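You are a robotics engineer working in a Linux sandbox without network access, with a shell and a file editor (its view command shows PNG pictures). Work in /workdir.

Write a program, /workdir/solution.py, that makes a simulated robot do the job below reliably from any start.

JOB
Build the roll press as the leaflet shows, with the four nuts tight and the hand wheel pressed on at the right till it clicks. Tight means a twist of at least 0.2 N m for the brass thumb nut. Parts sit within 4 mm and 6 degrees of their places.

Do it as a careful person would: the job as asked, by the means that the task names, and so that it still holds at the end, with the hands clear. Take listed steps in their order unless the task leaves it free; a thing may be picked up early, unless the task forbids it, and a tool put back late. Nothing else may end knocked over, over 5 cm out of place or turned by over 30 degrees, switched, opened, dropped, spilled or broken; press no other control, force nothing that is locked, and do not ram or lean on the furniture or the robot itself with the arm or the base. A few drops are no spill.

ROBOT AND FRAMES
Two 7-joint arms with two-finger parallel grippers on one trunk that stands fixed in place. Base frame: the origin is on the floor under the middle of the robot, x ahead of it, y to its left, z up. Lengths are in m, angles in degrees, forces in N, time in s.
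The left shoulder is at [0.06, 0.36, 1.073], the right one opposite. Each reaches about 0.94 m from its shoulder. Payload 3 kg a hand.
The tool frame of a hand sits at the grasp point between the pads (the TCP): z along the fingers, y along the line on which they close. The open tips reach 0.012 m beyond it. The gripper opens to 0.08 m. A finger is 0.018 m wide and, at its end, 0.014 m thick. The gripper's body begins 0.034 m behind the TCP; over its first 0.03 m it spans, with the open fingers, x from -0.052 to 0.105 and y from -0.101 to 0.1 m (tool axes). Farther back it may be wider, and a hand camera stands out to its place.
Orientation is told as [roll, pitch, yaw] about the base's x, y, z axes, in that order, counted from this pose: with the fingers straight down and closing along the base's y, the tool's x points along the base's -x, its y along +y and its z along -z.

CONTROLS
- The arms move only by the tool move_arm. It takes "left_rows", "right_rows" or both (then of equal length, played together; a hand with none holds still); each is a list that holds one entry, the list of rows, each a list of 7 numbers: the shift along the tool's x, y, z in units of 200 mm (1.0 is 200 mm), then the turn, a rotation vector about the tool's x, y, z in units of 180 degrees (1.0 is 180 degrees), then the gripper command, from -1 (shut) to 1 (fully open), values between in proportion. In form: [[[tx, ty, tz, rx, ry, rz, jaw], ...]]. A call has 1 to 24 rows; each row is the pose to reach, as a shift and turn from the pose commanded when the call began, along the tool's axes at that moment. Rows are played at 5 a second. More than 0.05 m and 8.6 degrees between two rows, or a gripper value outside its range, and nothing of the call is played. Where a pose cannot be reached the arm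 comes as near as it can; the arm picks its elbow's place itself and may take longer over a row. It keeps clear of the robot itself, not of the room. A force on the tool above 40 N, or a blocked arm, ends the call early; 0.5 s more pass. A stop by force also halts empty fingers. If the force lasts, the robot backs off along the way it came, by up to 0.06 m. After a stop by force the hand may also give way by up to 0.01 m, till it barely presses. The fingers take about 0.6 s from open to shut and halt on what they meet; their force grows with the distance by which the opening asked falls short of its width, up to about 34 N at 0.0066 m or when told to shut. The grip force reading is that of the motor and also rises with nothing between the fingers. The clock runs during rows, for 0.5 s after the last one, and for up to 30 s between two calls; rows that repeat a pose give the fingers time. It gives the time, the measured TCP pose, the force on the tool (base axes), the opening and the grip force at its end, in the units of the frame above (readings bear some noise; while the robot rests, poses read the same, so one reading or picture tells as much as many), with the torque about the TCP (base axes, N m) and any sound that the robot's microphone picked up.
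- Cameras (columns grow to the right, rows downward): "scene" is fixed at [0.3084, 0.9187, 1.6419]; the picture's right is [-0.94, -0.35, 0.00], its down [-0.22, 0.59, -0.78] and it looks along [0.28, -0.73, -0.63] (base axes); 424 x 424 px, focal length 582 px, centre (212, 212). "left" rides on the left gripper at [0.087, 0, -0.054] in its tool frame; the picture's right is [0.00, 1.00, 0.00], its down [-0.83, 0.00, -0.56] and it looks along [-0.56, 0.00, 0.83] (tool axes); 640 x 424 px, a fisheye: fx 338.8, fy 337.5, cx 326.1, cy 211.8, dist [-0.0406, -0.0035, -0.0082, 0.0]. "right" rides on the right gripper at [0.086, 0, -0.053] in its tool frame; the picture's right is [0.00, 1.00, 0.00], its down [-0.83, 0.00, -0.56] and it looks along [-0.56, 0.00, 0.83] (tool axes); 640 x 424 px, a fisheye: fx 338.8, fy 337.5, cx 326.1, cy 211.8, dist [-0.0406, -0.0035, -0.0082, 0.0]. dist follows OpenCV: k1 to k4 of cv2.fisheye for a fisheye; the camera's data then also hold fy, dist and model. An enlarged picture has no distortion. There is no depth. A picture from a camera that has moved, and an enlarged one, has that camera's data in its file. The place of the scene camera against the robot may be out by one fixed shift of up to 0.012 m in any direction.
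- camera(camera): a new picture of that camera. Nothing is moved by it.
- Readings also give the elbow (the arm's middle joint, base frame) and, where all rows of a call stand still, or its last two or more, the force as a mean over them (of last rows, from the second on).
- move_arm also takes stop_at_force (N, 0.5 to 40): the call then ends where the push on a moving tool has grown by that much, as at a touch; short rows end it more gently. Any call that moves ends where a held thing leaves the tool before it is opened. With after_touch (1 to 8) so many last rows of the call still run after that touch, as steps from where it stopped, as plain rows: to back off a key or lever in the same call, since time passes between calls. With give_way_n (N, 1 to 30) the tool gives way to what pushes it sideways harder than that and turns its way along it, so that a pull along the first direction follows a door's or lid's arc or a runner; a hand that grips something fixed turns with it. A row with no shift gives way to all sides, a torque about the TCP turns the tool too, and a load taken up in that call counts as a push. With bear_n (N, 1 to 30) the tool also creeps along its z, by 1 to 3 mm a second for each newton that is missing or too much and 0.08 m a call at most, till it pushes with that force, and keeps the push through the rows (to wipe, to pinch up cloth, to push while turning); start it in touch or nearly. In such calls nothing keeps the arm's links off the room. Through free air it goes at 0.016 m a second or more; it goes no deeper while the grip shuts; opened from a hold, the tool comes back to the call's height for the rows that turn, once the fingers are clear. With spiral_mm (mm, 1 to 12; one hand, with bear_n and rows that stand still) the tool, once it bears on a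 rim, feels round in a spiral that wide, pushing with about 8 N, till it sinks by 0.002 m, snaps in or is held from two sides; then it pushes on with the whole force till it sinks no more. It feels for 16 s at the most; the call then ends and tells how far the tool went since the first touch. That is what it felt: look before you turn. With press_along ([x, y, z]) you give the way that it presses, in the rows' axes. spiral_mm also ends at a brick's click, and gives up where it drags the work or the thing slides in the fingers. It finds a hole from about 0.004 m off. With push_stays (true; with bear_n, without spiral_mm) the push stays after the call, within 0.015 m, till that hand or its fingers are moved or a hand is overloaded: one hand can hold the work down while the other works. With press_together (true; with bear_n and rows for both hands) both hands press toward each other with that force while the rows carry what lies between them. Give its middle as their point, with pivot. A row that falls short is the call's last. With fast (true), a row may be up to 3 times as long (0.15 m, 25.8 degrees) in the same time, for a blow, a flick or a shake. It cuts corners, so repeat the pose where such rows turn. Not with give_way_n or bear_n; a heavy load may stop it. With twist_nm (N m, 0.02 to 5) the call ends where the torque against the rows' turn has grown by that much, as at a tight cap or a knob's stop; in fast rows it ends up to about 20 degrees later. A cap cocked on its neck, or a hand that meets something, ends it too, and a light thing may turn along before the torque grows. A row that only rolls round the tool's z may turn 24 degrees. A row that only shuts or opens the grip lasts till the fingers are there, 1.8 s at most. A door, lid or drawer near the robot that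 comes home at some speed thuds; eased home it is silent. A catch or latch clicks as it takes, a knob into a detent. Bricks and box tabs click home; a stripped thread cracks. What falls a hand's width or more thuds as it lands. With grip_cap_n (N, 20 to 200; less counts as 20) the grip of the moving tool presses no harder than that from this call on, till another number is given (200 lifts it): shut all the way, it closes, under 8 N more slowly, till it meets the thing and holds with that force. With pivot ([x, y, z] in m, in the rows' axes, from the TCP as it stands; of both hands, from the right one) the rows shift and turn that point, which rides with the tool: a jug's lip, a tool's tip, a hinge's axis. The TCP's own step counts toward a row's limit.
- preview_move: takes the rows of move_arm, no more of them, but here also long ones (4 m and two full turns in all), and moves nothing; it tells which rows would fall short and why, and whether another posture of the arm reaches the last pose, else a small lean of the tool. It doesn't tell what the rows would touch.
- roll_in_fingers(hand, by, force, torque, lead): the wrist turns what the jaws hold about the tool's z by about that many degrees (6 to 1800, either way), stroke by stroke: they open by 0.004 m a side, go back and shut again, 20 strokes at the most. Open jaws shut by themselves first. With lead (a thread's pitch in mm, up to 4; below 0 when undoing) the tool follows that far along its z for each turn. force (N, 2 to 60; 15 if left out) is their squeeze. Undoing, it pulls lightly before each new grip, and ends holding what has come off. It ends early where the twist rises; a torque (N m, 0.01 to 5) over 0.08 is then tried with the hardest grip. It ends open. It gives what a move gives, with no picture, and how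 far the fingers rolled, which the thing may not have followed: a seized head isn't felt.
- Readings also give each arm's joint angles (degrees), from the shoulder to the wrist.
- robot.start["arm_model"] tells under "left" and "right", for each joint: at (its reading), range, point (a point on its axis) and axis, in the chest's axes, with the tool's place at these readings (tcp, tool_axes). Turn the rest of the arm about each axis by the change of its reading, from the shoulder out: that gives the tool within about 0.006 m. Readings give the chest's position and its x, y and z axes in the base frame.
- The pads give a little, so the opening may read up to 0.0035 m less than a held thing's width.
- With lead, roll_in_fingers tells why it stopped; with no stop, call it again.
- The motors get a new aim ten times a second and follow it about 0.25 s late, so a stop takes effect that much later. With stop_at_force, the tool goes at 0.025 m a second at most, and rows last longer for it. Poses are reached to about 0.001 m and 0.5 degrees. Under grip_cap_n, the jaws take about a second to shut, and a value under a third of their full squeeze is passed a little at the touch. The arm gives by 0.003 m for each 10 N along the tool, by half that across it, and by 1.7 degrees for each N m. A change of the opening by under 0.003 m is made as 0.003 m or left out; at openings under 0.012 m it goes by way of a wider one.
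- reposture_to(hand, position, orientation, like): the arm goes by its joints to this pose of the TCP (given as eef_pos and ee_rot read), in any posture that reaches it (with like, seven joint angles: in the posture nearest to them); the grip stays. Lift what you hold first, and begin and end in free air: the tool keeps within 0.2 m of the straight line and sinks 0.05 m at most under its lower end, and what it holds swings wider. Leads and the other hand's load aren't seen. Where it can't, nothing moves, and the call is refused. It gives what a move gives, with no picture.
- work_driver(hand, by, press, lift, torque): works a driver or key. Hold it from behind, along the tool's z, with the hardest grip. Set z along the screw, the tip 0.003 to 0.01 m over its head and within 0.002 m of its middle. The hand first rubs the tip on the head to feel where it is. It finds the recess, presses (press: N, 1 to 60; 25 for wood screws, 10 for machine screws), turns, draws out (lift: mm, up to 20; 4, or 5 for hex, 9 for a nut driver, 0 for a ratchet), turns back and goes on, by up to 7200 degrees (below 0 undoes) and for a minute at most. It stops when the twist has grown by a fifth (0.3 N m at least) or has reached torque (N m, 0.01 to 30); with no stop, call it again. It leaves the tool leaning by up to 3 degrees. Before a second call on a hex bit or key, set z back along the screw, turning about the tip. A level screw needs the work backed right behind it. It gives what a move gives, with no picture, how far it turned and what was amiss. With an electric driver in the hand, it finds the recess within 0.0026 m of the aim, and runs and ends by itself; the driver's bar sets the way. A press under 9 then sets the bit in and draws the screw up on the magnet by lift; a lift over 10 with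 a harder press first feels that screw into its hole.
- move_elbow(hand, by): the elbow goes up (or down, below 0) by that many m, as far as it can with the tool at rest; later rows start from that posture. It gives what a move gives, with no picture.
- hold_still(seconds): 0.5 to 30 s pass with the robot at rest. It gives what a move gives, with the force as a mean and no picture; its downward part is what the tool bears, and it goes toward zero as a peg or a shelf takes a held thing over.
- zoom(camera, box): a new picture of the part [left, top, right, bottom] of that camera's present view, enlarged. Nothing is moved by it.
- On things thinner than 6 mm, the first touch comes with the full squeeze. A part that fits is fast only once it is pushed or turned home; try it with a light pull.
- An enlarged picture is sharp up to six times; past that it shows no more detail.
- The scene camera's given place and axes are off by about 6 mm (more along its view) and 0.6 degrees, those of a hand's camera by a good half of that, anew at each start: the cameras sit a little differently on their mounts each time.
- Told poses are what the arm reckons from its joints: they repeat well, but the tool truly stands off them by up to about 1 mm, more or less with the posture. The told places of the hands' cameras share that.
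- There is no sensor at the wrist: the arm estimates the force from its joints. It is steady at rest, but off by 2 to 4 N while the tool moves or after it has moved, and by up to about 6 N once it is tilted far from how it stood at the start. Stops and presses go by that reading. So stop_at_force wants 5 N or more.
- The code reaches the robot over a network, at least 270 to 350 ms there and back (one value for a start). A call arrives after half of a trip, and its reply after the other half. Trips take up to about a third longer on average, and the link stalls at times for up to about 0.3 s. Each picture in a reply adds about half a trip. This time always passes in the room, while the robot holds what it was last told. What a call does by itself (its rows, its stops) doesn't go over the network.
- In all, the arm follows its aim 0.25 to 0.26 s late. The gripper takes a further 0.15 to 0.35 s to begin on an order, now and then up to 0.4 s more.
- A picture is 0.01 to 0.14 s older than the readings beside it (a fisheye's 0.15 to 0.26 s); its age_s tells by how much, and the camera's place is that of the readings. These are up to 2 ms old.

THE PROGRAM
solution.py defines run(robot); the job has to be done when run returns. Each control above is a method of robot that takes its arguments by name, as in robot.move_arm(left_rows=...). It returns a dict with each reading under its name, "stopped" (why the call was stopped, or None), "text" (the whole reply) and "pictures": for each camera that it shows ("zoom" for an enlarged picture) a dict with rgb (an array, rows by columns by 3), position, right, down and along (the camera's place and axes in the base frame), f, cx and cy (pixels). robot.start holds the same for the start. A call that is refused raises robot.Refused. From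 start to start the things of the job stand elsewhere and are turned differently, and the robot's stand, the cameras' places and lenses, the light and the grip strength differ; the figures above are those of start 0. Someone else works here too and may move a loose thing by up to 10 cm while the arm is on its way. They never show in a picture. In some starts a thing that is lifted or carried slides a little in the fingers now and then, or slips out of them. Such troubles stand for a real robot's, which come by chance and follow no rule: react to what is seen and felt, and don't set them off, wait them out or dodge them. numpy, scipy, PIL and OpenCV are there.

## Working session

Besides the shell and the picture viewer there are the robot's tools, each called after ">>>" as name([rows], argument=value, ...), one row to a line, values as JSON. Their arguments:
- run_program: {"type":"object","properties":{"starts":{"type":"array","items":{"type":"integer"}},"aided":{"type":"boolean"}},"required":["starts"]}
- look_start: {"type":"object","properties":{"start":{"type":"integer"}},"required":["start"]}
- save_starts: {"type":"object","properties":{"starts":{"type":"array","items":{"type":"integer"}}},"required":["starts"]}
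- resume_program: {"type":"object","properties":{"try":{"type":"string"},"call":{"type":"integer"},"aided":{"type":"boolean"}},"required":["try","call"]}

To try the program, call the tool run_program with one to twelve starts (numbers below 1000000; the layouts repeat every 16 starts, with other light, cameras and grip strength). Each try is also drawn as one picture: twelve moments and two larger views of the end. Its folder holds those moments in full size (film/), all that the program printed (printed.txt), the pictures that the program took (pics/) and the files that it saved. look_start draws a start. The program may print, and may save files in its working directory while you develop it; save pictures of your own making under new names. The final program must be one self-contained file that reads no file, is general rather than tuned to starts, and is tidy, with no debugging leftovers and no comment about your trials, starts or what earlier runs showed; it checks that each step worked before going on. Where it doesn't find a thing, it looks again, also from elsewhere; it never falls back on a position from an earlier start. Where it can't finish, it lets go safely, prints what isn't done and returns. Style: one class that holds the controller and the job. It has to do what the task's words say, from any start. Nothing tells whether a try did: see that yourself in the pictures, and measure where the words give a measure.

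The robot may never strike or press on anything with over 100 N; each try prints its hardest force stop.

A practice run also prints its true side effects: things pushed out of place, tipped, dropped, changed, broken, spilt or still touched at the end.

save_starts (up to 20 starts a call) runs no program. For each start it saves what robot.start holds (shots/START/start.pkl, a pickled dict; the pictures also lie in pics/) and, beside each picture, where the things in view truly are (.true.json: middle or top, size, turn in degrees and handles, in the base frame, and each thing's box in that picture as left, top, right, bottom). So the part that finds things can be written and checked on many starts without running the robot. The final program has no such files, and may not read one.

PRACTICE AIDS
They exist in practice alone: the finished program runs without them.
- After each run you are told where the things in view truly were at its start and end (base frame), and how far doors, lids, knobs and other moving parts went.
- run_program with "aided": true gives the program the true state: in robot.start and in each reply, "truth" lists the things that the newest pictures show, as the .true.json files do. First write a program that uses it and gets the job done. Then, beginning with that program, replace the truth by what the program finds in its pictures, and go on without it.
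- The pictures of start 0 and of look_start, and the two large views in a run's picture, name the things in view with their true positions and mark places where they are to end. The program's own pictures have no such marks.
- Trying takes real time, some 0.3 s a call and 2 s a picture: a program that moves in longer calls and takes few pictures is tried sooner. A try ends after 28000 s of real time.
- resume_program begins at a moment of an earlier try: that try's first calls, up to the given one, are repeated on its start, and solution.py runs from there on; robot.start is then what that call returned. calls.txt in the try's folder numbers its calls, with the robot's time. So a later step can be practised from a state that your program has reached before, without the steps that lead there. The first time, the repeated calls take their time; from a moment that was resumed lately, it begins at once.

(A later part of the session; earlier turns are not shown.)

```bash
cd /workdir; ls; ls dev runs; wc -l dev/*.py; cat dev/geo.py
```

```text
dev
pics
runs
shots
solution.py
start0
v
dev:
an1.py
an2.py
an3.py
an4.py
arm.py
build.py
chk1.py
data.py
e1.py
ed.py
ev.py
ev1.py
ev2.py
ev3.py
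ev4.py
ev5.py
geo.py
hook.py
kit.py
lay.py
lg.py
lg.sh
lib0.py
lint.py
main.py
mk1.py
mont.py
off.py
pc.py
r_full.py
r_quick.py
r_survey.py
see.py
sm.py
t1.py
views.pkl
x_nut.py

runs:
002_start12
003_start12
004_start12
005_start0
005_start1
005_start11
005_start14
005_start3
005_start7
006_start14
007_start0
007_start1
007_start11
007_start2
007_start3
007_start5
007_start7
007_start8
008_start0
008_start2
008_start5
008_start7
009_start0
009_start2
009_start5
010_start1
010_start10
010_start11
010_start3
010_start4
010_start5
010_start6
010_start7
010_start8
010_start9
011_start4
    20 dev/an1.py
    18 dev/an2.py
    36 dev/an3.py
    11 dev/an4.py
   235 dev/arm.py
     3 dev/build.py
    18 dev/chk1.py
    22 dev/data.py
    40 dev/e1.py
     5 dev/ed.py
    38 dev/ev.py
    34 dev/ev1.py
    28 dev/ev2.py
    28 dev/ev3.py
    29 dev/ev4.py
    20 dev/ev5.py
   324 dev/geo.py
   138 dev/hook.py
   128 dev/kit.py
    13 dev/lay.py
    12 dev/lg.py
    54 dev/lib0.py
    23 dev/lint.py
   706 dev/main.py
    12 dev/mk1.py
    10 dev/mont.py
    61 dev/off.py
    13 dev/pc.py
     9 dev/r_full.py
     9 dev/r_quick.py
    19 dev/r_survey.py
   258 dev/see.py
    26 dev/sm.py
   204 dev/t1.py
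    24 dev/x_nut.py
  2628 total
"""Builds the hand roll press of the leaflet. Lengths are in m; a pose is a 4 x 4 matrix."""
import functools
import itertools

import cv2
import numpy as np
from scipy import ndimage, optimize
from scipy.spatial.transform import Rotation

MM = 0.001
X, Y, Z = np.eye(3)


class Record:
    """A few named values."""

    def __init__(self, **values):
        self.__dict__.update(values)


# ---------------------------------------------------------------- poses

def unit(v):
    return v / (np.linalg.norm(v, axis=-1, keepdims=True) + 1e-12)


def pose(at=(0, 0, 0), axes=np.eye(3)):
    out = np.eye(4)
    out[:3, :3], out[:3, 3] = axes, at
    return out


def turn(vector):
    """The turn by a rotation vector in degrees, as a pose."""
    return pose(axes=Rotation.from_rotvec(np.asarray(vector, float), degrees=True).as_matrix())


def turn_of(frame):
    return Rotation.from_matrix(frame[:3, :3]).as_rotvec(degrees=True)


def inv(frame):
    return pose(-frame[:3, :3].T @ frame[:3, 3], frame[:3, :3].T)


def carry(frame, points):
    return np.asarray(points) @ frame[:3, :3].T + frame[:3, 3]


def nudge(change):
    """A small change, given as a shift in mm and a turn in degrees."""
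    return pose(np.asarray(change[:3]) * MM) @ turn(change[3:6])


def heading(vector):
    return np.degrees(np.arctan2(vector[1], vector[0]))


def wrap(angle, period=360.0):
    return (angle + period / 2) % period - period / 2


# ---------------------------------------------------------------- shapes, given in mm

def box(middle, size, bevel=0.4):
    return Record(middle=np.array(middle) * MM, half=np.array(size) * MM / 2, axis=None, bevel=bevel * MM)


def rod(middle, axis, diameter, length, bevel=0.0):
    half = np.full(3, diameter * MM / 2)
    half[axis] = length * MM / 2
    return Record(middle=np.array(middle) * MM, half=half, axis=axis, bevel=bevel * MM,
                           radius=diameter * MM / 2)


def gap_to(solid, points):
    """Signed distance of points from a solid."""
    off = np.abs(points - solid.middle)
    if solid.axis is None:
        over = off - solid.half
    else:
        across = np.sqrt(np.maximum((off ** 2).sum(-1) - off[..., solid.axis] ** 2, 0))
        over = np.stack([across - solid.radius, off[..., solid.axis] - solid.half[solid.axis]], -1)
    return np.linalg.norm(np.maximum(over, 0), axis=-1) + np.minimum(over.max(-1), 0)


def hit_depth(solid, eye, rays, shrink=0.0):
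    """How many ray lengths from the eye each ray enters the solid; inf for a miss."""
    start, half = eye - solid.middle, solid.half - shrink
    rays = np.where(np.abs(rays) < 1e-9, 1e-9, rays)
    ends = np.stack([(-half - start) / rays, (half - start) / rays])
    near, far = ends.min(0).max(-1), ends.max(0).min(-1)
    if solid.axis is not None:
        flat = np.arange(3) != solid.axis
        a, b = (rays[..., flat] ** 2).sum(-1), rays[..., flat] @ start[flat]
        root = b * b - a * (start[flat] @ start[flat] - (solid.radius - shrink) ** 2)
        width = np.sqrt(np.maximum(root, 0))
        near = np.maximum(near, (-b - width) / a)
        far = np.where(root > 0, np.minimum(far, (-b + width) / a), -np.inf)
    return np.where((near < far) & (near > 0), near, np.inf)


def line(start, end, step):
    """Edge samples (point, direction) along a line."""
    count = max(int(np.linalg.norm(end - start) / step), 2)
    points = start + np.outer((np.arange(count) + 0.5) / count, end - start)
    return np.hstack([points, np.tile(unit(end - start), (count, 1))])


def circle(middle, axis, radius, step):
    count = max(int(2 * np.pi * radius / step), 16)
    angle = np.arange(count)[:, None] * 2 * np.pi / count
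    u, v = np.eye(3)[(axis + 1) % 3], np.eye(3)[(axis + 2) % 3]
    return np.hstack([middle + radius * (np.cos(angle) * u + np.sin(angle) * v), np.cos(angle) * v - np.sin(angle) * u])


def solid_edges(solid, eye, step):
    """Edge samples of one solid as seen from the eye. Well rounded edges count only on the outline."""
    found = []
    if solid.axis is not None:
        along = np.eye(3)[solid.axis]
        half = solid.half[solid.axis]
        to_eye = (eye - solid.middle) * (1 - along)
        cosine = solid.radius / max(np.linalg.norm(to_eye), 1e-6)
        for side in (-1, 1):
            if side * (eye - solid.middle) @ along > half or not solid.bevel:
                found.append(circle(solid.middle + side * half * along, solid.axis, solid.radius - solid.bevel, step))
            else:
                found.append(circle(solid.middle + side * (half - solid.bevel) * along, solid.axis, solid.radius, step))
            if cosine < 1:
                out = cosine * unit(to_eye) + side * np.sqrt(1 - cosine ** 2) * np.cross(along, unit(to_eye))
                flank, reach = solid.middle + solid.radius * out, (half - solid.bevel) * along
                found.append(line(flank - reach, flank + reach, step))
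        return found
    for axis, a, b in itertools.product(range(3), (-1, 1), (-1, 1)):
        along, u, v = np.eye(3)[axis], a * np.eye(3)[(axis + 1) % 3], b * np.eye(3)[(axis + 2) % 3]
        core = solid.middle + (u + v) * (solid.half - solid.bevel)
        facing = sum((eye - core) @ n > solid.bevel for n in (u, v))
        if facing == 0 or (facing == 2 and solid.bevel > MM):
            continue
        out = unit(u + v) if facing == 2 else unit(np.cross(along, eye - core))
        edge = core + solid.bevel * out * np.sign(out @ (u + v))
        reach = along * (solid.half[axis] - solid.bevel)
        found.append(line(edge - reach, edge + reach, step))
    return found


def skin(solids, step=4 * MM):
    """Points spread over the surface of solids."""
    found = []
    for solid in solids:
        ticks = [np.linspace(-half, half, int(np.ceil(2 * half / step)) + 1) for half in solid.half]
        points = np.stack(np.meshgrid(*ticks), -1).reshape(-1, 3)
        points = points[(np.abs(points) > solid.half - 1e-6).any(1)]
        if solid.axis is not None:
            flat = np.arange(3) != solid.axis
            across = np.linalg.norm(points[:, flat], axis=1, keepdims=True)
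            points[:, flat] *= solid.radius / np.maximum(across, solid.radius)
        found.append(points + solid.middle)
    return np.vstack(found)


def shape(solids, grooves=(), marks=(), step=1.5):
    """A thing made of solids, with grooves cut across the first one and further edges (marks) on its faces."""
    marks = list(marks)
    for groove in grooves:
        along = np.eye(3)[groove.axis] * solids[0].half[groove.axis]
        for side in (-1, 1):
            rim = circle(groove.middle + side * along, groove.axis, groove.radius, step * MM)
            marks.append(rim[gap_to(solids[0], rim[:, :3]) < 1e-6])
            lip = groove.middle + side * groove.radius * X
            marks.append(line(lip - along, lip + along, step * MM))
    hulls = [skin([solid], solid.half.max() if solid.axis is None else solid.radius / 2) for solid in solids]
    return Record(solids=solids, grooves=grooves, marks=marks, hulls=hulls, step=step * MM)


def seen_edges(thing, eye):
    """The edge samples of a shape that it does not hide itself."""
    edges = np.vstack([part for solid in thing.solids for part in solid_edges(solid, eye, thing.step)])
    for groove in thing.grooves:
        edges = edges[gap_to(groove, edges[:, :3]) > 0]
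    edges = np.vstack([edges, *thing.marks])
    for solid in thing.solids:
        shrink = max(0.15 * MM, 1.05 * solid.bevel if solid.axis is None else 0)
        rays = edges[:, :3] - eye
        hidden = hit_depth(solid, eye, rays, shrink) < 1
        if solid.axis is not None and solid.bevel:
            hidden &= hit_depth(solid, eye, rays) < 1 - 2 * solid.bevel / np.linalg.norm(rays, axis=1)
        edges = edges[~hidden]
    return edges


# ---------------------------------------------------------------- pictures

def to_pixels(view, points):
    """Pixels of points given in the camera's frame."""
    x, y, z = np.moveaxis(points, -1, 0)
    if view.dist is None:
        scale = 1 / np.maximum(z, 1e-3)
    else:
        radius = np.hypot(x, y) + 1e-12
        angle = np.minimum(np.arctan2(radius, z), 1.5)
        scale = angle * np.polyval([*view.dist[::-1], 1], angle ** 2) / radius
    return np.stack([x * scale, y * scale], -1) * view.focal + view.centre


def to_rays(view, pixels):
    """Unit rays through pixels, in the camera's frame."""
    flat = (pixels - view.centre) / view.focal
    if view.dist is None:
        return unit(np.concatenate([flat, np.ones_like(flat[..., :1])], -1))
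    radius = np.linalg.norm(flat, axis=-1, keepdims=True)
    angle = radius
    for _ in range(6):
        angle = np.minimum(radius / np.polyval([*view.dist[::-1], 1], angle ** 2), 1.5)
    return np.concatenate([unit(flat) * np.sin(angle), np.cos(angle)], -1)


def in_picture(view, pixels, border=2):
    return ((pixels > border) & (pixels < np.array(view.lab.shape[1::-1]) - 1 - border)).all(-1)


def sample(image, pixels):
    flat = pixels.reshape(-1, pixels.shape[-2], 2).astype(np.float32)
    out = cv2.remap(image, flat[..., 0], flat[..., 1], cv2.INTER_LINEAR, borderMode=cv2.BORDER_REPLICATE)
    return out.reshape(pixels.shape[:-1] + image.shape[2:])


def lay_edges(view, thing, frame, covers=()):
    """Points, pixels and pixel normals of a shape's edges. Poses are in the camera's frame."""
    edges = seen_edges(thing, inv(frame)[:3, 3])
    points = carry(frame, edges[:, :3])
    pixels = to_pixels(view, points)
    keep = in_picture(view, pixels, 4) & (points[:, 2] > 0.02)
    for cover, place in covers:
        eye = inv(place)
        for solid in cover.solids:
            keep &= hit_depth(solid, eye[:3, 3], points @ eye[:3, :3].T, -0.7 * MM) > 1
    along = unit(to_pixels(view, carry(frame, edges[:, :3] + 0.1 * MM * edges[:, 3:])) - pixels)
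    return edges[keep, :3], pixels[keep], (along[:, ::-1] * [1, -1])[keep]


def find_edges(view, pixels, normals, reach):
    """The offset of the likeliest colour edge across each sample, and how far to trust it."""
    steps = np.arange(-np.ceil(reach) - 1, np.ceil(reach) + 2)
    across = pixels[:, None] + steps[:, None] * normals[:, None]
    along = normals[:, None, ::-1] * [1, -1]
    profile = sum(sample(view.lab, across + k * along) for k in (-1.5, 0, 1.5)) / 3
    slope = np.linalg.norm(ndimage.gaussian_filter1d(profile, 1.0, axis=1, order=1, mode="nearest"), axis=2)
    before, here, after = slope[:, :-2], slope[:, 1:-1], slope[:, 2:]
    merit = np.where((here >= before) & (here > after), np.sqrt(here) * np.exp(-(steps[1:-1] / reach) ** 2), 0)
    best = np.arange(len(pixels)), merit.argmax(1)
    fine = (before[best] - after[best]) / np.minimum(2 * (before[best] - 2 * here[best] + after[best]), -1e-6)
    trust = np.clip((here[best] - 0.35) / 1.2, 0, 1) * (merit[best] > 0)
    return steps[1:-1][best[1]] + np.clip(fine, -1, 1), trust


def edge_maps(lab):
    """How strong an edge each pixel has across each of six directions."""
    smooth = cv2.GaussianBlur(lab, (0, 0), 1.2)
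    down, right = np.gradient(smooth, axis=(0, 1))
    return np.array([np.linalg.norm(np.cos(angle) * right + np.sin(angle) * down, axis=2) ** 0.5
                     for angle in np.arange(6) * np.pi / 6])


def sweep(view, thing, place, covers, ticks):
    """The numbers, among all mixes of their ticks, that lay a shape on the strongest edges."""
    points, pixels, normals = lay_edges(view, thing, place(np.zeros(len(ticks))), covers)
    spots = pixels
    for axis, values in zip(np.eye(len(ticks)), ticks):
        moves = [to_pixels(view, carry(place(value * axis), points)) - pixels for value in values]
        spots = spots[..., None, :, :] + np.float32(moves)
    column, row = np.moveaxis(np.clip(spots + 0.5, 0, np.array(view.lab.shape[1::-1]) - 1).astype(int), -1, 0)
    facing = np.round(np.arctan2(normals[:, 1], normals[:, 0]) * 6 / np.pi).astype(int) % 6
    strength = view.edges[facing, row, column].sum(-1)
    return np.array([values[n] for values, n in zip(ticks, np.unravel_index(strength.argmax(), strength.shape))])


def fit_edges(terms, spread, reaches, start=None):
    """Finds the numbers that lay shapes on their edges in pictures.

    A term is (view, shape, the shape's pose in the camera as a function of the numbers, covers). The numbers
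    are expected within spread of zero. Reaches are the search widths in mm, round by round. Gives the numbers
    and, for each term's edge samples, how surely (0 to 1) they were found where they should be.
    """
    spread = np.asarray(spread, float)
    numbers = np.zeros(len(spread)) if start is None else np.array(start, float)
    for reach in reaches:
        matches, hits = [], []
        for view, thing, place, covers in terms:
            frame = place(numbers)
            points, pixels, normals = lay_edges(view, thing, frame, covers)
            if len(points) < 8:
                hits.append(np.zeros(1))
                continue
            per_mm = view.focal[0] * MM / np.median(np.linalg.norm(carry(frame, points), axis=1))
            width = max(reach * per_mm, 1.6)
            offsets, trust = find_edges(view, pixels, normals, width)
            hits.append(trust * (np.abs(offsets) < max(0.5 * per_mm, 1.0)))
            matches.append((view, place, points, pixels + offsets[:, None] * normals, normals, trust, width / 3))
        if not matches:
            break

        def misses(values):
            return np.concatenate([((to_pixels(view, carry(place(values), points)) - aims) * normals).sum(1) / scale
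                                   for view, place, points, aims, normals, _, scale in matches])

        miss = misses(numbers)
        slopes = np.stack([misses(numbers + 0.01 * axis) - miss for axis in np.eye(len(numbers))], 1) / 0.01
        trust = np.concatenate([match[5] for match in matches])
        step = np.zeros(len(numbers))
        for _ in range(5):
            weighted = slopes.T * (trust / (1 + (miss + slopes @ step) ** 2))
            step = -np.linalg.solve(weighted @ slopes + np.diag(4 / spread ** 2),
                                    weighted @ miss + 4 * numbers / spread ** 2)
        numbers += step
    return numbers, hits


def best_fit(term, ticks, spread):
    """The better of two edge fits of one shape: from where it is expected, and from the best of a sweep."""
    fits = [fit_edges([term], spread, [2.5, 1.8, 1.2, 1, 1], start) for start in (None, sweep(*term, ticks))]
    numbers, (hits,) = max(fits, key=lambda fit: fit[1][0].mean())
    return numbers, hits
```

```bash
cd /workdir; cat dev/kit.py
```

```text
# ---------------------------------------------------------------- the kit, in mm; a part's frame sits at its middle

DOWN = pose(axes=np.diag([-1.0, 1.0, -1.0]))
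POST_TIP = 130 * MM
BASE_HEIGHT = 40 * MM
SLOTS = np.array([[-33, 0, 21], [33, 0, 21]]) * MM
PLAIN, DARK, LIGHT, GOLD, RED, BLUE, YELLOW, FLOOR, GLARE, HIDDEN = range(10)


def ring(middle, axis, diameter):
    return circle(np.array(middle) * MM, axis, diameter * MM / 2, 1.5 * MM)


def spins(axis, step=15):
    return [turn(angle * axis) for angle in range(0, 360, step)]


def grip(tool, width, cost, play=8):
    """A way to hold a part: the tool's pose in the part's frame, and the opening with which to come and go."""
    return Record(tool=tool, width=width * MM, cost=cost, opening=min(width + 2 * play, 80) * MM)


def top_grips(height, width):
    """Grips from above on an upright part."""
    return [grip(pose([0, 0, (height + lift) * MM]) @ DOWN @ turn(pitch * Y), width, 2 * lift)
            for pitch in range(-40, 41, 5) for lift in (0, 3)]


def all_round_grips(facing, width, backs, cost, middle=0.0):
    """Grips from every side that close along one line."""
    return [grip(pose(middle * MM * Z) @ facing @ spin @ pose(-back * MM * Z), width, cost + back)
            for spin in spins(Y, 10) for back in backs]


def kind(thing, colours, same, rests, grips):
    """A kind of part: how much each colour speaks for it, the turns that leave it the same, its grips, and its
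    poses at rest on a table, each with the yaw after which it looks the same again. The first is upright."""
    points = skin(thing.solids)
    rests = [(pose(-carry(turn(rest), points)[:, 2].min() * Z) @ turn(rest), period) for rest, period in rests]
    weights = np.array([colours.get(colour, -1.0) for colour in range(HIDDEN)] + [0.0], np.float32)
    return Record(shape=thing, weights=weights, points=points, same=np.array(same), rests=rests, grips=grips,
                           tools=np.array([np.array(same) @ hold.tool for hold in grips]))


def tipping(kind, frame):
    """By how many degrees a part of a kind is tipped from upright."""
    return np.degrees(np.arccos((frame @ kind.same)[:, 2, 2].max().round(3)))


def block_kind(height, grooved, colours):
    holes = [ring([x, 0, side * height / 2], 2, 10.5) for x in (-27, 27) for side in (-1, 1)]
    grooves = [rod([0, 0, side * height / 2], 1, 13, 20) for side in grooved]
    same, rests = spins(Z, 180), [(0 * X, 180), (90 * X, 360), (90 * Y, 360), (180 * X, 180)]
    if len(grooved) == 2:
        same, rests = same + [spin @ turn(180 * X) for spin in same], [(rest, 180) for rest, _ in rests[:3]]
    grips = (top_grips(height / 2 - 8, 20) + all_round_grips(DOWN, 20, (4, 10, 24), 50)
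             + all_round_grips(turn(90 * X), height, (8, 24), 50) + all_round_grips(turn(90 * Z), 76, (4, 10), 100))
    return kind(shape([box([0, 0, 0], [76, 20, height], 0.7)], grooves, holes), colours, same, rests, grips)


def round_kind(solids, marks, colours, grips):
    same, rests = spins(Z), [(0 * X, 1), (90 * X, 360), (180 * X, 1)]
    if len(solids) == 1:
        same, rests = same + [spin @ turn(180 * X) for spin in same], [(0 * X, 1), (90 * X, 180)]
    return kind(shape(solids, marks=marks), colours, same, rests, grips)


def roll_kind(journals, period):
    same = [spin @ end for spin in spins(Y, 2) for end in spins(Z, period)]
    grips = [grip(turn(side * Z) @ DOWN @ nudge([along, 0, -back, 0, pitch, 0]), 34, 3 * back + along / 2, play)
             for side in range(-90, period - 90, 180) for along in (0, 9) for pitch in range(-20, 21, 10)
             for back, play in ((2, 5), (6, 3.5))]
    return kind(shape([rod([0, 0, 0], 1, 34, 80, 1.0), *journals]), {LIGHT: 1, GLARE: 1, DARK: 0.6, PLAIN: 0.1, YELLOW: 0.1},
                same, [(0 * X, period)], grips)


KINDS = {
    "saddle": block_kind(28, [1], {DARK: 1, PLAIN: -0.5}),
    "middle": block_kind(35, [-1, 1], {GOLD: 1, GLARE: 0.7, DARK: 0}),
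    "cap": block_kind(25, [-1], {LIGHT: 1, GLARE: 1, DARK: 0.5, PLAIN: -0.2}),
    "short roll": roll_kind([rod([0, 0, 0], 1, 11.7, 127, 0.8)], 180),
    "long roll": roll_kind([rod([0, -3.2, 0], 1, 11.7, 133.4, 0.8), rod([0, -78, 0], 1, 8, 17, 0.6)], 360),
    "spring": round_kind([rod([0, 0, 0], 2, 18, 25)], [ring([0, 0, z], 2, 9.2) for z in (-12.5, 12.5)],
                         {RED: 1, GLARE: 0.4, LIGHT: 0, DARK: 0},
                         top_grips(5.5, 18) + all_round_grips(DOWN, 18, (4, 10), 50)),
    "nut": round_kind([rod([0, 0, 2.5], 2, 25.7, 11), rod([0, 0, -5.5], 2, 15.5, 5)],
                      [ring([0, 0, z], 2, 8.7) for z in (-8, 8)], {GOLD: 1, GLARE: 0.9, LIGHT: 0, DARK: 0},
                      top_grips(6.5, 25.7) + all_round_grips(DOWN, 25.7, (4, 8), 50, 2.5)),
    "wheel": round_kind([rod([0, 0, 9], 2, 51.3, 14), rod([0, 0, -7], 2, 23.7, 18)], [ring([0, 0, 16], 2, 22.1)],
                        {DARK: 1, GLARE: 0.5, LIGHT: 0.5, PLAIN: 0}, top_grips(9, 51.3)
                        + all_round_grips(DOWN, 51.3, (0, 6), 50, 9)),
    "cradle": kind(shape([box([0, 0, 0], [130, 120, 4])], step=2.5), {GOLD: 1, GLARE: 0.3, LIGHT: 0.3, DARK: 0, PLAIN: -0.2},
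                   [np.eye(4)], [(0 * X, 90)], []),
}

POSTS = [np.array([x, y, 0]) * MM for x in (-27, 27) for y in (-51.7, 51.7)]
LABEL = np.array([[-57.1, -30, 0], [-43.8, -30, 0], [-43.8, 30, 0], [-57.1, 30, 0]]) * MM
BASE = shape([box([0, 0, -20.35], [119.3, 169.2, 40.7], 4.3)]
             + [rod(post / MM + 62.3 * Z, 2, 7.75, 136, 0.95) for post in POSTS],
             marks=[line(a, b, 2.5 * MM) for a, b in zip(LABEL, np.roll(LABEL, 1, 0))], step=2.5)
POST_POINTS = np.array([post + (POST_TIP - drop * MM) * Z for post in POSTS for drop in (2, 25, 50, 80)])
BASE_POINTS = np.vstack([skin(BASE.solids[:1], 8 * MM), skin(BASE.solids[1:], 6 * MM)])


def one_grip(name, hold):
    """A kind of part for which one grip alone comes into question, if one is given."""
    kind = KINDS[name]
    return Record(**{**vars(kind), "grips": [hold], "tools": (kind.same @ hold.tool)[None]}) if hold else kind


def nearest(frames, frame):
    """Of several poses, the one that is turned least from a given one."""
    return frames[(frames[:, :3, :3] * frame[:3, :3]).sum((1, 2)).argmax()]


def steps():
    """The leaflet's steps in their order: each part's kind and its pose on the base."""
    def pair(name, height):
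        return [(name, pose([0, post[1], height * MM])) for post in POSTS[:2]]

    def four(name, height):
        return [(name, pose(post + height * MM * Z)) for post in POSTS[::-1]]

    return [pair("saddle", 14), [("short roll", pose(27.5 * MM * Z))], pair("middle", 45.5),
            [("long roll", pose(62.5 * MM * Z))], pair("cap", 75.5), four("spring", 100.5), four("nut", 128),
            [("wheel", pose([0, -86 * MM, 62.5 * MM]) @ turn(90 * X))]]
```

```bash
cd /workdir; cat dev/see.py
```

```text
# ---------------------------------------------------------------- finding things on the table

CELL = 2 * MM
PROOF = 0.52
CELLS = np.stack(np.meshgrid(np.arange(0.44, 1.12, CELL), np.arange(-0.9, 0.9, CELL), indexing="ij"), -1)


def cells_at(height):
    return np.dstack([CELLS, np.full(CELLS.shape[:2], height)])


def cast(eye, points, height):
    """Where the rays from the eye through points meet a level plane."""
    return eye + (points - eye) * ((eye[2] - height) / np.maximum(eye[2] - points[..., 2:], 1e-3))


def paint(image, spots, value=1):
    """Fills the convex hull of spots given as (column, row)."""
    hull = cv2.convexHull(np.round(np.clip(spots, -2000, 2000) * 8).astype(np.int32))
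    cv2.fillConvexPoly(image, hull, value, shift=3)


def swell(mask, cells):
    return cv2.dilate(mask.astype(np.uint8), cv2.getStructuringElement(cv2.MORPH_ELLIPSE, (2 * cells + 1,) * 2)) > 0


def patches(mask, least, most=np.inf):
    """The solid patches of a mask whose area, in square mm, lies between two bounds."""
    mask = cv2.morphologyEx(mask.astype(np.uint8), cv2.MORPH_OPEN, np.ones((3, 3), np.uint8))
    count, numbers, stats, _ = cv2.connectedComponentsWithStats(swell(mask, 1).astype(np.uint8))
    return [numbers == n for n in range(1, count) if least < stats[n, cv2.CC_STAT_AREA] * (CELL / MM) ** 2 < most]


def label_table(view, height, covers, bench):
    """The colour class that a picture shows at each cell of the table's plane."""
    hidden = np.zeros(view.rgb.shape[:2], np.uint8)
    for thing, frame in covers:
        for points in thing.hulls:
            paint(hidden, to_pixels(view, carry(inv(view.eye) @ frame, points)))
    points = carry(inv(view.eye), cells_at(height))
    pixels = to_pixels(view, points)
    seen = (in_picture(view, pixels) & (unit(points)[..., 2] > 0.55)
            & (np.linalg.norm(CELLS - view.eye[:2, 3], axis=-1) < 1.8 * (view.eye[2, 3] - height))
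            & (sample(swell(hidden, 3).astype(np.uint8), pixels) == 0))
    rgb = sample(cv2.GaussianBlur(view.rgb.astype(np.float32), (0, 0), 0.7), pixels)
    log = np.log(rgb + 4)
    tone = np.dstack([log.mean(2), log[..., 0] - log[..., 1], log[..., 1] - log[..., 2]])
    grey = seen & bench & (np.abs(tone[..., 1]) < 0.17) & (np.abs(tone[..., 2] - 0.12) < 0.2)
    if grey.sum() < 100:
        return np.full(seen.shape, HIDDEN, np.uint8)
    typical = table = np.median(tone[grey], 0)
    likely = seen * np.exp(-((tone[..., 1] - typical[1]) / 0.065) ** 2)
    coarse = np.s_[::5, ::5]
    for slack in (0.35, 0.2, 0.15):
        misfit = ((tone - table)[coarse] / [slack, 0.1, 0.1]) ** 2
        weight = (likely[coarse] * np.exp(-misfit.sum(2)))[..., None]
        smooth = cv2.GaussianBlur(np.dstack([weight * tone[coarse], weight]), (0, 0), 2.5)
        table = cv2.resize((smooth[..., :3] + 0.01 * typical) / (smooth[..., 3:] + 0.01), seen.shape[::-1])
    bright, red, warm = np.moveaxis(tone - table, -1, 0)
    tests = {HIDDEN: ~seen, RED: (red > 0.3) & (warm < 0.6 * red), BLUE: warm < -0.45, FLOOR: red < -0.22,
             GOLD: (warm > 0.22) & (red > -0.05), GLARE: rgb[..., 0] > 245, DARK: bright < -0.25, LIGHT: bright > 0.22}
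    return np.select(list(tests.values()), list(tests), PLAIN).astype(np.uint8)


def outline(thing, frame, eye, height, size):
    """The cells that a thing hides from the eye, in a square centred on the cell behind its middle."""
    image = np.zeros((size, size), np.uint8)
    centre = cast(eye, frame[:3, 3], height)
    for points in thing.hulls:
        paint(image, (cast(eye, carry(frame, points), height) - centre)[:, 1::-1] / CELL + size // 2)
    return image


def cell_of(points):
    return np.round((points[..., :2] - CELLS[0, 0]) / CELL).astype(int)


def window(image, cell, size, outside):
    """The square of an image that is centred on a cell."""
    shift = np.float32([[1, 0, size // 2 - cell[1]], [0, 1, size // 2 - cell[0]]])
    return cv2.warpAffine(image, shift, (size, size), flags=cv2.INTER_NEAREST, borderValue=outside)


def hides(thing, frame, eye, height):
    """The cells that a thing hides from the eye."""
    image = np.zeros(CELLS.shape[:2], np.uint8)
    for points in thing.hulls:
        paint(image, (cast(eye, carry(frame, points), height)[:, :2] - CELLS[0, 0])[:, ::-1] / CELL)
    return image > 0


def lying(name, rest, frame, slack=6):
    """A part on the table: its kind, its way of resting, its pose, and by how many steps that may be off."""
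    return Record(name=name, rest=rest, pose=frame, slack=slack, fresh=False, proof=0, range=np.inf)


def resting(kind, frame):
    """Which of its ways of resting a part has at a pose, and the pose in the terms of that way."""
    frames = frame @ kind.same
    levels = np.array([frames[:, 2, :3] @ rest[2, :3] for rest, _ in kind.rests])
    rest, way = np.unravel_index(levels.argmax(), levels.shape)
    return rest, frames[way]


def match_outline(name, labels, blob, eye, height):
    """For each way that a kind can lie, the pose whose outline best covers its colours near a blob."""
    kind, spots = KINDS[name], np.argwhere(blob)
    cell = np.round((spots.min(0) + spots.max(0)) / 2).astype(int)
    size = 2 * int(np.linalg.norm(kind.points, axis=1).max() * 1.4 / CELL + 4) + 1
    slack = max(np.ptp(spots, axis=0).max() // 2 - size // 5, 6)
    wide = size + 2 * slack
    worth = kind.weights[window(labels, cell, wide, HIDDEN)]
    worth = np.where(swell(window(blob.astype(np.uint8), cell, wide, 0), 3), worth, np.minimum(worth, 0))

    def behind(shift, rest):
        spot = np.array([*(CELLS[tuple(cell)] + shift * CELL), height])
        return pose(cast(eye, spot, height + rest[2, 3]) - rest[:3, 3])

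    def trial(rest, yaw):
        image = outline(kind.shape, behind(0, rest) @ turn(yaw * Z) @ rest, eye, height, size)
        gains = cv2.matchTemplate(worth, image.astype(np.float32), cv2.TM_CCORR)
        return gains.max() * (CELL / MM) ** 2, yaw, *np.unravel_index(gains.argmax(), gains.shape)

    found = []
    for number, (rest, period) in enumerate(kind.rests):
        best = max(trial(rest, yaw) for yaw in range(0, min(period, 180), 18))
        if period > 1:
            best = max(best, trial(rest, best[1] - 6), trial(rest, best[1] + 6))
        gain, yaw, *shift = best
        found += [(gain, lying(name, number, behind(np.array(shift) - slack, rest) @ turn((yaw + half) * Z) @ rest))
                  for half in range(0, period, 180)]
    return found


def guesses_at(blob, labels, eye, height):
    """Parts that a blob may show: those whose outlines fit it best, and round ones under its bright spots."""
    colours = np.bincount(labels[blob], minlength=HIDDEN + 1) * (CELL / MM) ** 2
    ranked = sorted((entry for name, kind in KINDS.items()
                     if name not in ("long roll", "cradle") and colours @ (kind.weights > 0.5) > 100
                     for entry in match_outline(name, labels, blob, eye, height)),
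                    key=lambda entry: -entry[0] * (1.5 if entry[1].rest == 0 else 1))
    guesses = [guess for gain, guess in ranked[:7] if gain > 0.5 * ranked[0][0]]
    for spot in patches(blob & np.isin(labels, (LIGHT, GLARE, RED)), 120, 1000):
        middle = np.array([*CELLS[spot].mean(0), height])
        for name in ("spring", "nut", "wheel"):
            half = KINDS[name].rests[0][0][2, 3]
            guesses.append(lying(name, 0, pose(cast(eye, middle, height + 2 * half) - half * Z)))
    return guesses


def slide(frame, numbers):
    """A pose moved by x, y, z in mm and turned about the vertical by degrees."""
    return pose(frame[:3, 3] + np.asarray(numbers[:3]) * MM, turn(numbers[3] * Z)[:3, :3] @ frame[:3, :3])


def in_camera(view, covers):
    return [(thing, inv(view.eye) @ frame) for thing, frame in covers]


def refine(guess, view, labels, height, covers):
    """A part with its edges fitted to a picture, and with how well edges and colours bear it out."""
    kind, eye = KINDS[guess.name], view.eye[:3, 3]
    term = view, kind.shape, lambda numbers: inv(view.eye) @ slide(guess.pose, numbers), in_camera(view, covers)
    ticks = 1.25 * np.arange(-guess.slack, guess.slack + 1)
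    numbers, hits = best_fit(term, [ticks, ticks, [0], 2 * ticks if kind.rests[guess.rest][1] > 1 else [0]],
                             [9, 9, 0.01, 15])
    part = lying(guess.name, guess.rest, slide(guess.pose, numbers), guess.slack)
    part.cells, part.range = hides(kind.shape, part.pose, eye, height), np.linalg.norm(part.pose[:3, 3] - eye)
    inside = np.append(labels[part.cells], HIDDEN)
    around = np.append(labels[swell(part.cells, 5) & ~swell(part.cells, 2)], HIDDEN)
    part.whole = (np.concatenate([inside, around]) != HIDDEN).mean()
    part.free = np.isin(around, (PLAIN, YELLOW, HIDDEN)).mean()
    part.share, part.fill = hits.mean(), kind.weights[inside].mean()
    part.proof = part.share + 0.3 * part.fill + 0.4 * (part.free - 1) - 0.15 * (part.rest > 0)
    part.merit = (part.proof - 0.4) * len(hits) + 0.1 * part.fill * len(inside)
    return part


def name_roll(part, view, labels, height):
    """Tells the long roll from the short one, and which way it lies, by looking for its stub at both ends."""
    patch = np.stack(np.meshgrid(np.arange(-9, 10), np.arange(-83, -71, 2), 0), -1)[:, :, 0] * MM
    contrasts = []
    for end in spins(Z, 180):
        points = carry(part.pose @ end, patch)
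        pixels = to_pixels(view, carry(inv(view.eye), points))
        cells = np.clip(cell_of(cast(view.eye[:3, 3], points, height)), 0, np.array(labels.shape) - 1)
        across = sample(view.lab, pixels).mean(0)
        contrast = np.minimum(*(np.linalg.norm(across[6:13] - flank.mean(0), axis=1) for flank in (across[:3], across[-3:])))
        contrasts.append(contrast.max() if (labels[cells[..., 0], cells[..., 1]] != HIDDEN).all() else np.nan)
    if any(contrast > 15 for contrast in contrasts):
        part.name, part.pose = "long roll", part.pose @ spins(Z, 180)[np.nanargmax(contrasts)]
    elif all(contrast < 3 for contrast in contrasts):
        part.name = "short roll"


def find_parts(view, labels, height, covers, bounds, hints):
    """The loose parts that a picture shows among the cells of a mask. Hints are parts as they may well lie."""
    found, taken = [], np.zeros(labels.shape, bool)
    trials = [refine(hint, view, labels, height, covers) for hint in hints]
    sure = [part for part in trials if part.proof > (0.65 if "roll" in part.name else 0.9)]
    fresh = bounds
    for _ in range(3):
        settled = np.any([taken] + [swell(part.cells, 3) for part in sure], 0)
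        for blob in patches(~np.isin(labels, (PLAIN, YELLOW, BLUE, FLOOR, HIDDEN)) & ~settled, 150, 20000):
            if bounds[blob].mean() > 0.5 and fresh[blob].any():
                trials += [refine(guess, view, labels, height, covers)
                           for guess in guesses_at(blob, labels, view.eye[:3, 3], height)]
        before = taken
        for part in sorted(trials, key=lambda part: -part.merit):
            if part.proof > PROOF and part.whole > 0.5 and taken[part.cells].mean() < 0.4:
                found.append(part)
                taken = taken | swell(part.cells, 3)
        labels, fresh = np.where(taken & (labels != HIDDEN), PLAIN, labels), swell(taken & ~before, 2)
    for part in found:
        if "roll" in part.name:
            name_roll(part, view, labels, height)
    return [part for part in found if part.whole > 0.85]


def find_cradle(view, labels, height, covers, bench):
    """The pose of the rolls' cradle, if a picture shows all of it."""
    for blob in patches(swell((labels == GOLD) & bench, 8), 12000):
        _, guess = match_outline("cradle", labels, blob, view.eye[:3, 3], height)[0]
        trials = [refine(lying("cradle", 0, guess.pose @ turn(yaw * Z)), view, labels, height, covers)
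                  for yaw in (0, 90)]
        best = max(trials, key=lambda trial: trial.share)
        if best.share > 0.45 and best.fill > 0.45 and best.whole > 0.9:
            return best.pose
    return None


def overlap(one, other):
    points = carry(inv(one.pose) @ other.pose, KINDS[other.name].points)
    solids = KINDS[one.name].shape.solids
    return min(gap_to(solid, points).min() for solid in solids) < -MM or np.linalg.norm(points.mean(0)) < 0.012


def map_bench(labelled, height, base):
    """The cells on which parts may lie, and points on the leaflet that leans back behind the base."""
    seen = np.sum([labels != HIDDEN for labels in labelled], 0)
    other = np.sum([~np.isin(labels, (PLAIN, HIDDEN)) for labels in labelled], 0)
    x, y = CELLS[:, 0, 0], CELLS[0, :, 1]
    off = other.sum(1) > 0.6 * seen.sum(1)
    front = x[off & (x < base[0] - 0.1)].max(initial=x[0])
    rows = (x > front) & (x < front + 0.38)
    off = other[rows].sum(0) > 0.75 * seen[rows].sum(0)
    sides = y[off & (y < base[1] - 0.2)].max(initial=y[0]), y[off & (y > base[1] + 0.2)].min(initial=y[-1])
    bench = (x > front)[:, None] & (y > sides[0]) & (y < sides[1])
    behind = bench & np.any([labels == LIGHT for labels in labelled], 0) & (CELLS[..., 0] > base[0] + 0.1)
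    wall = [np.zeros((0, 3))]
    for sheet in patches(behind, 9000):
        sheet = np.maximum.accumulate(sheet, 0)
        bench &= ~sheet
        foot = np.array([[*CELLS[sheet[:, n].argmax(), n], height] for n in np.flatnonzero(sheet.any(0))[::6]])
        wall += [foot + [0.5 * up, 0, up] for up in np.arange(0, 0.3, 0.015)]
    return bench & (np.hypot(CELLS[..., 0], np.abs(CELLS[..., 1]) - 0.36) < 1.04), np.vstack(wall)
```

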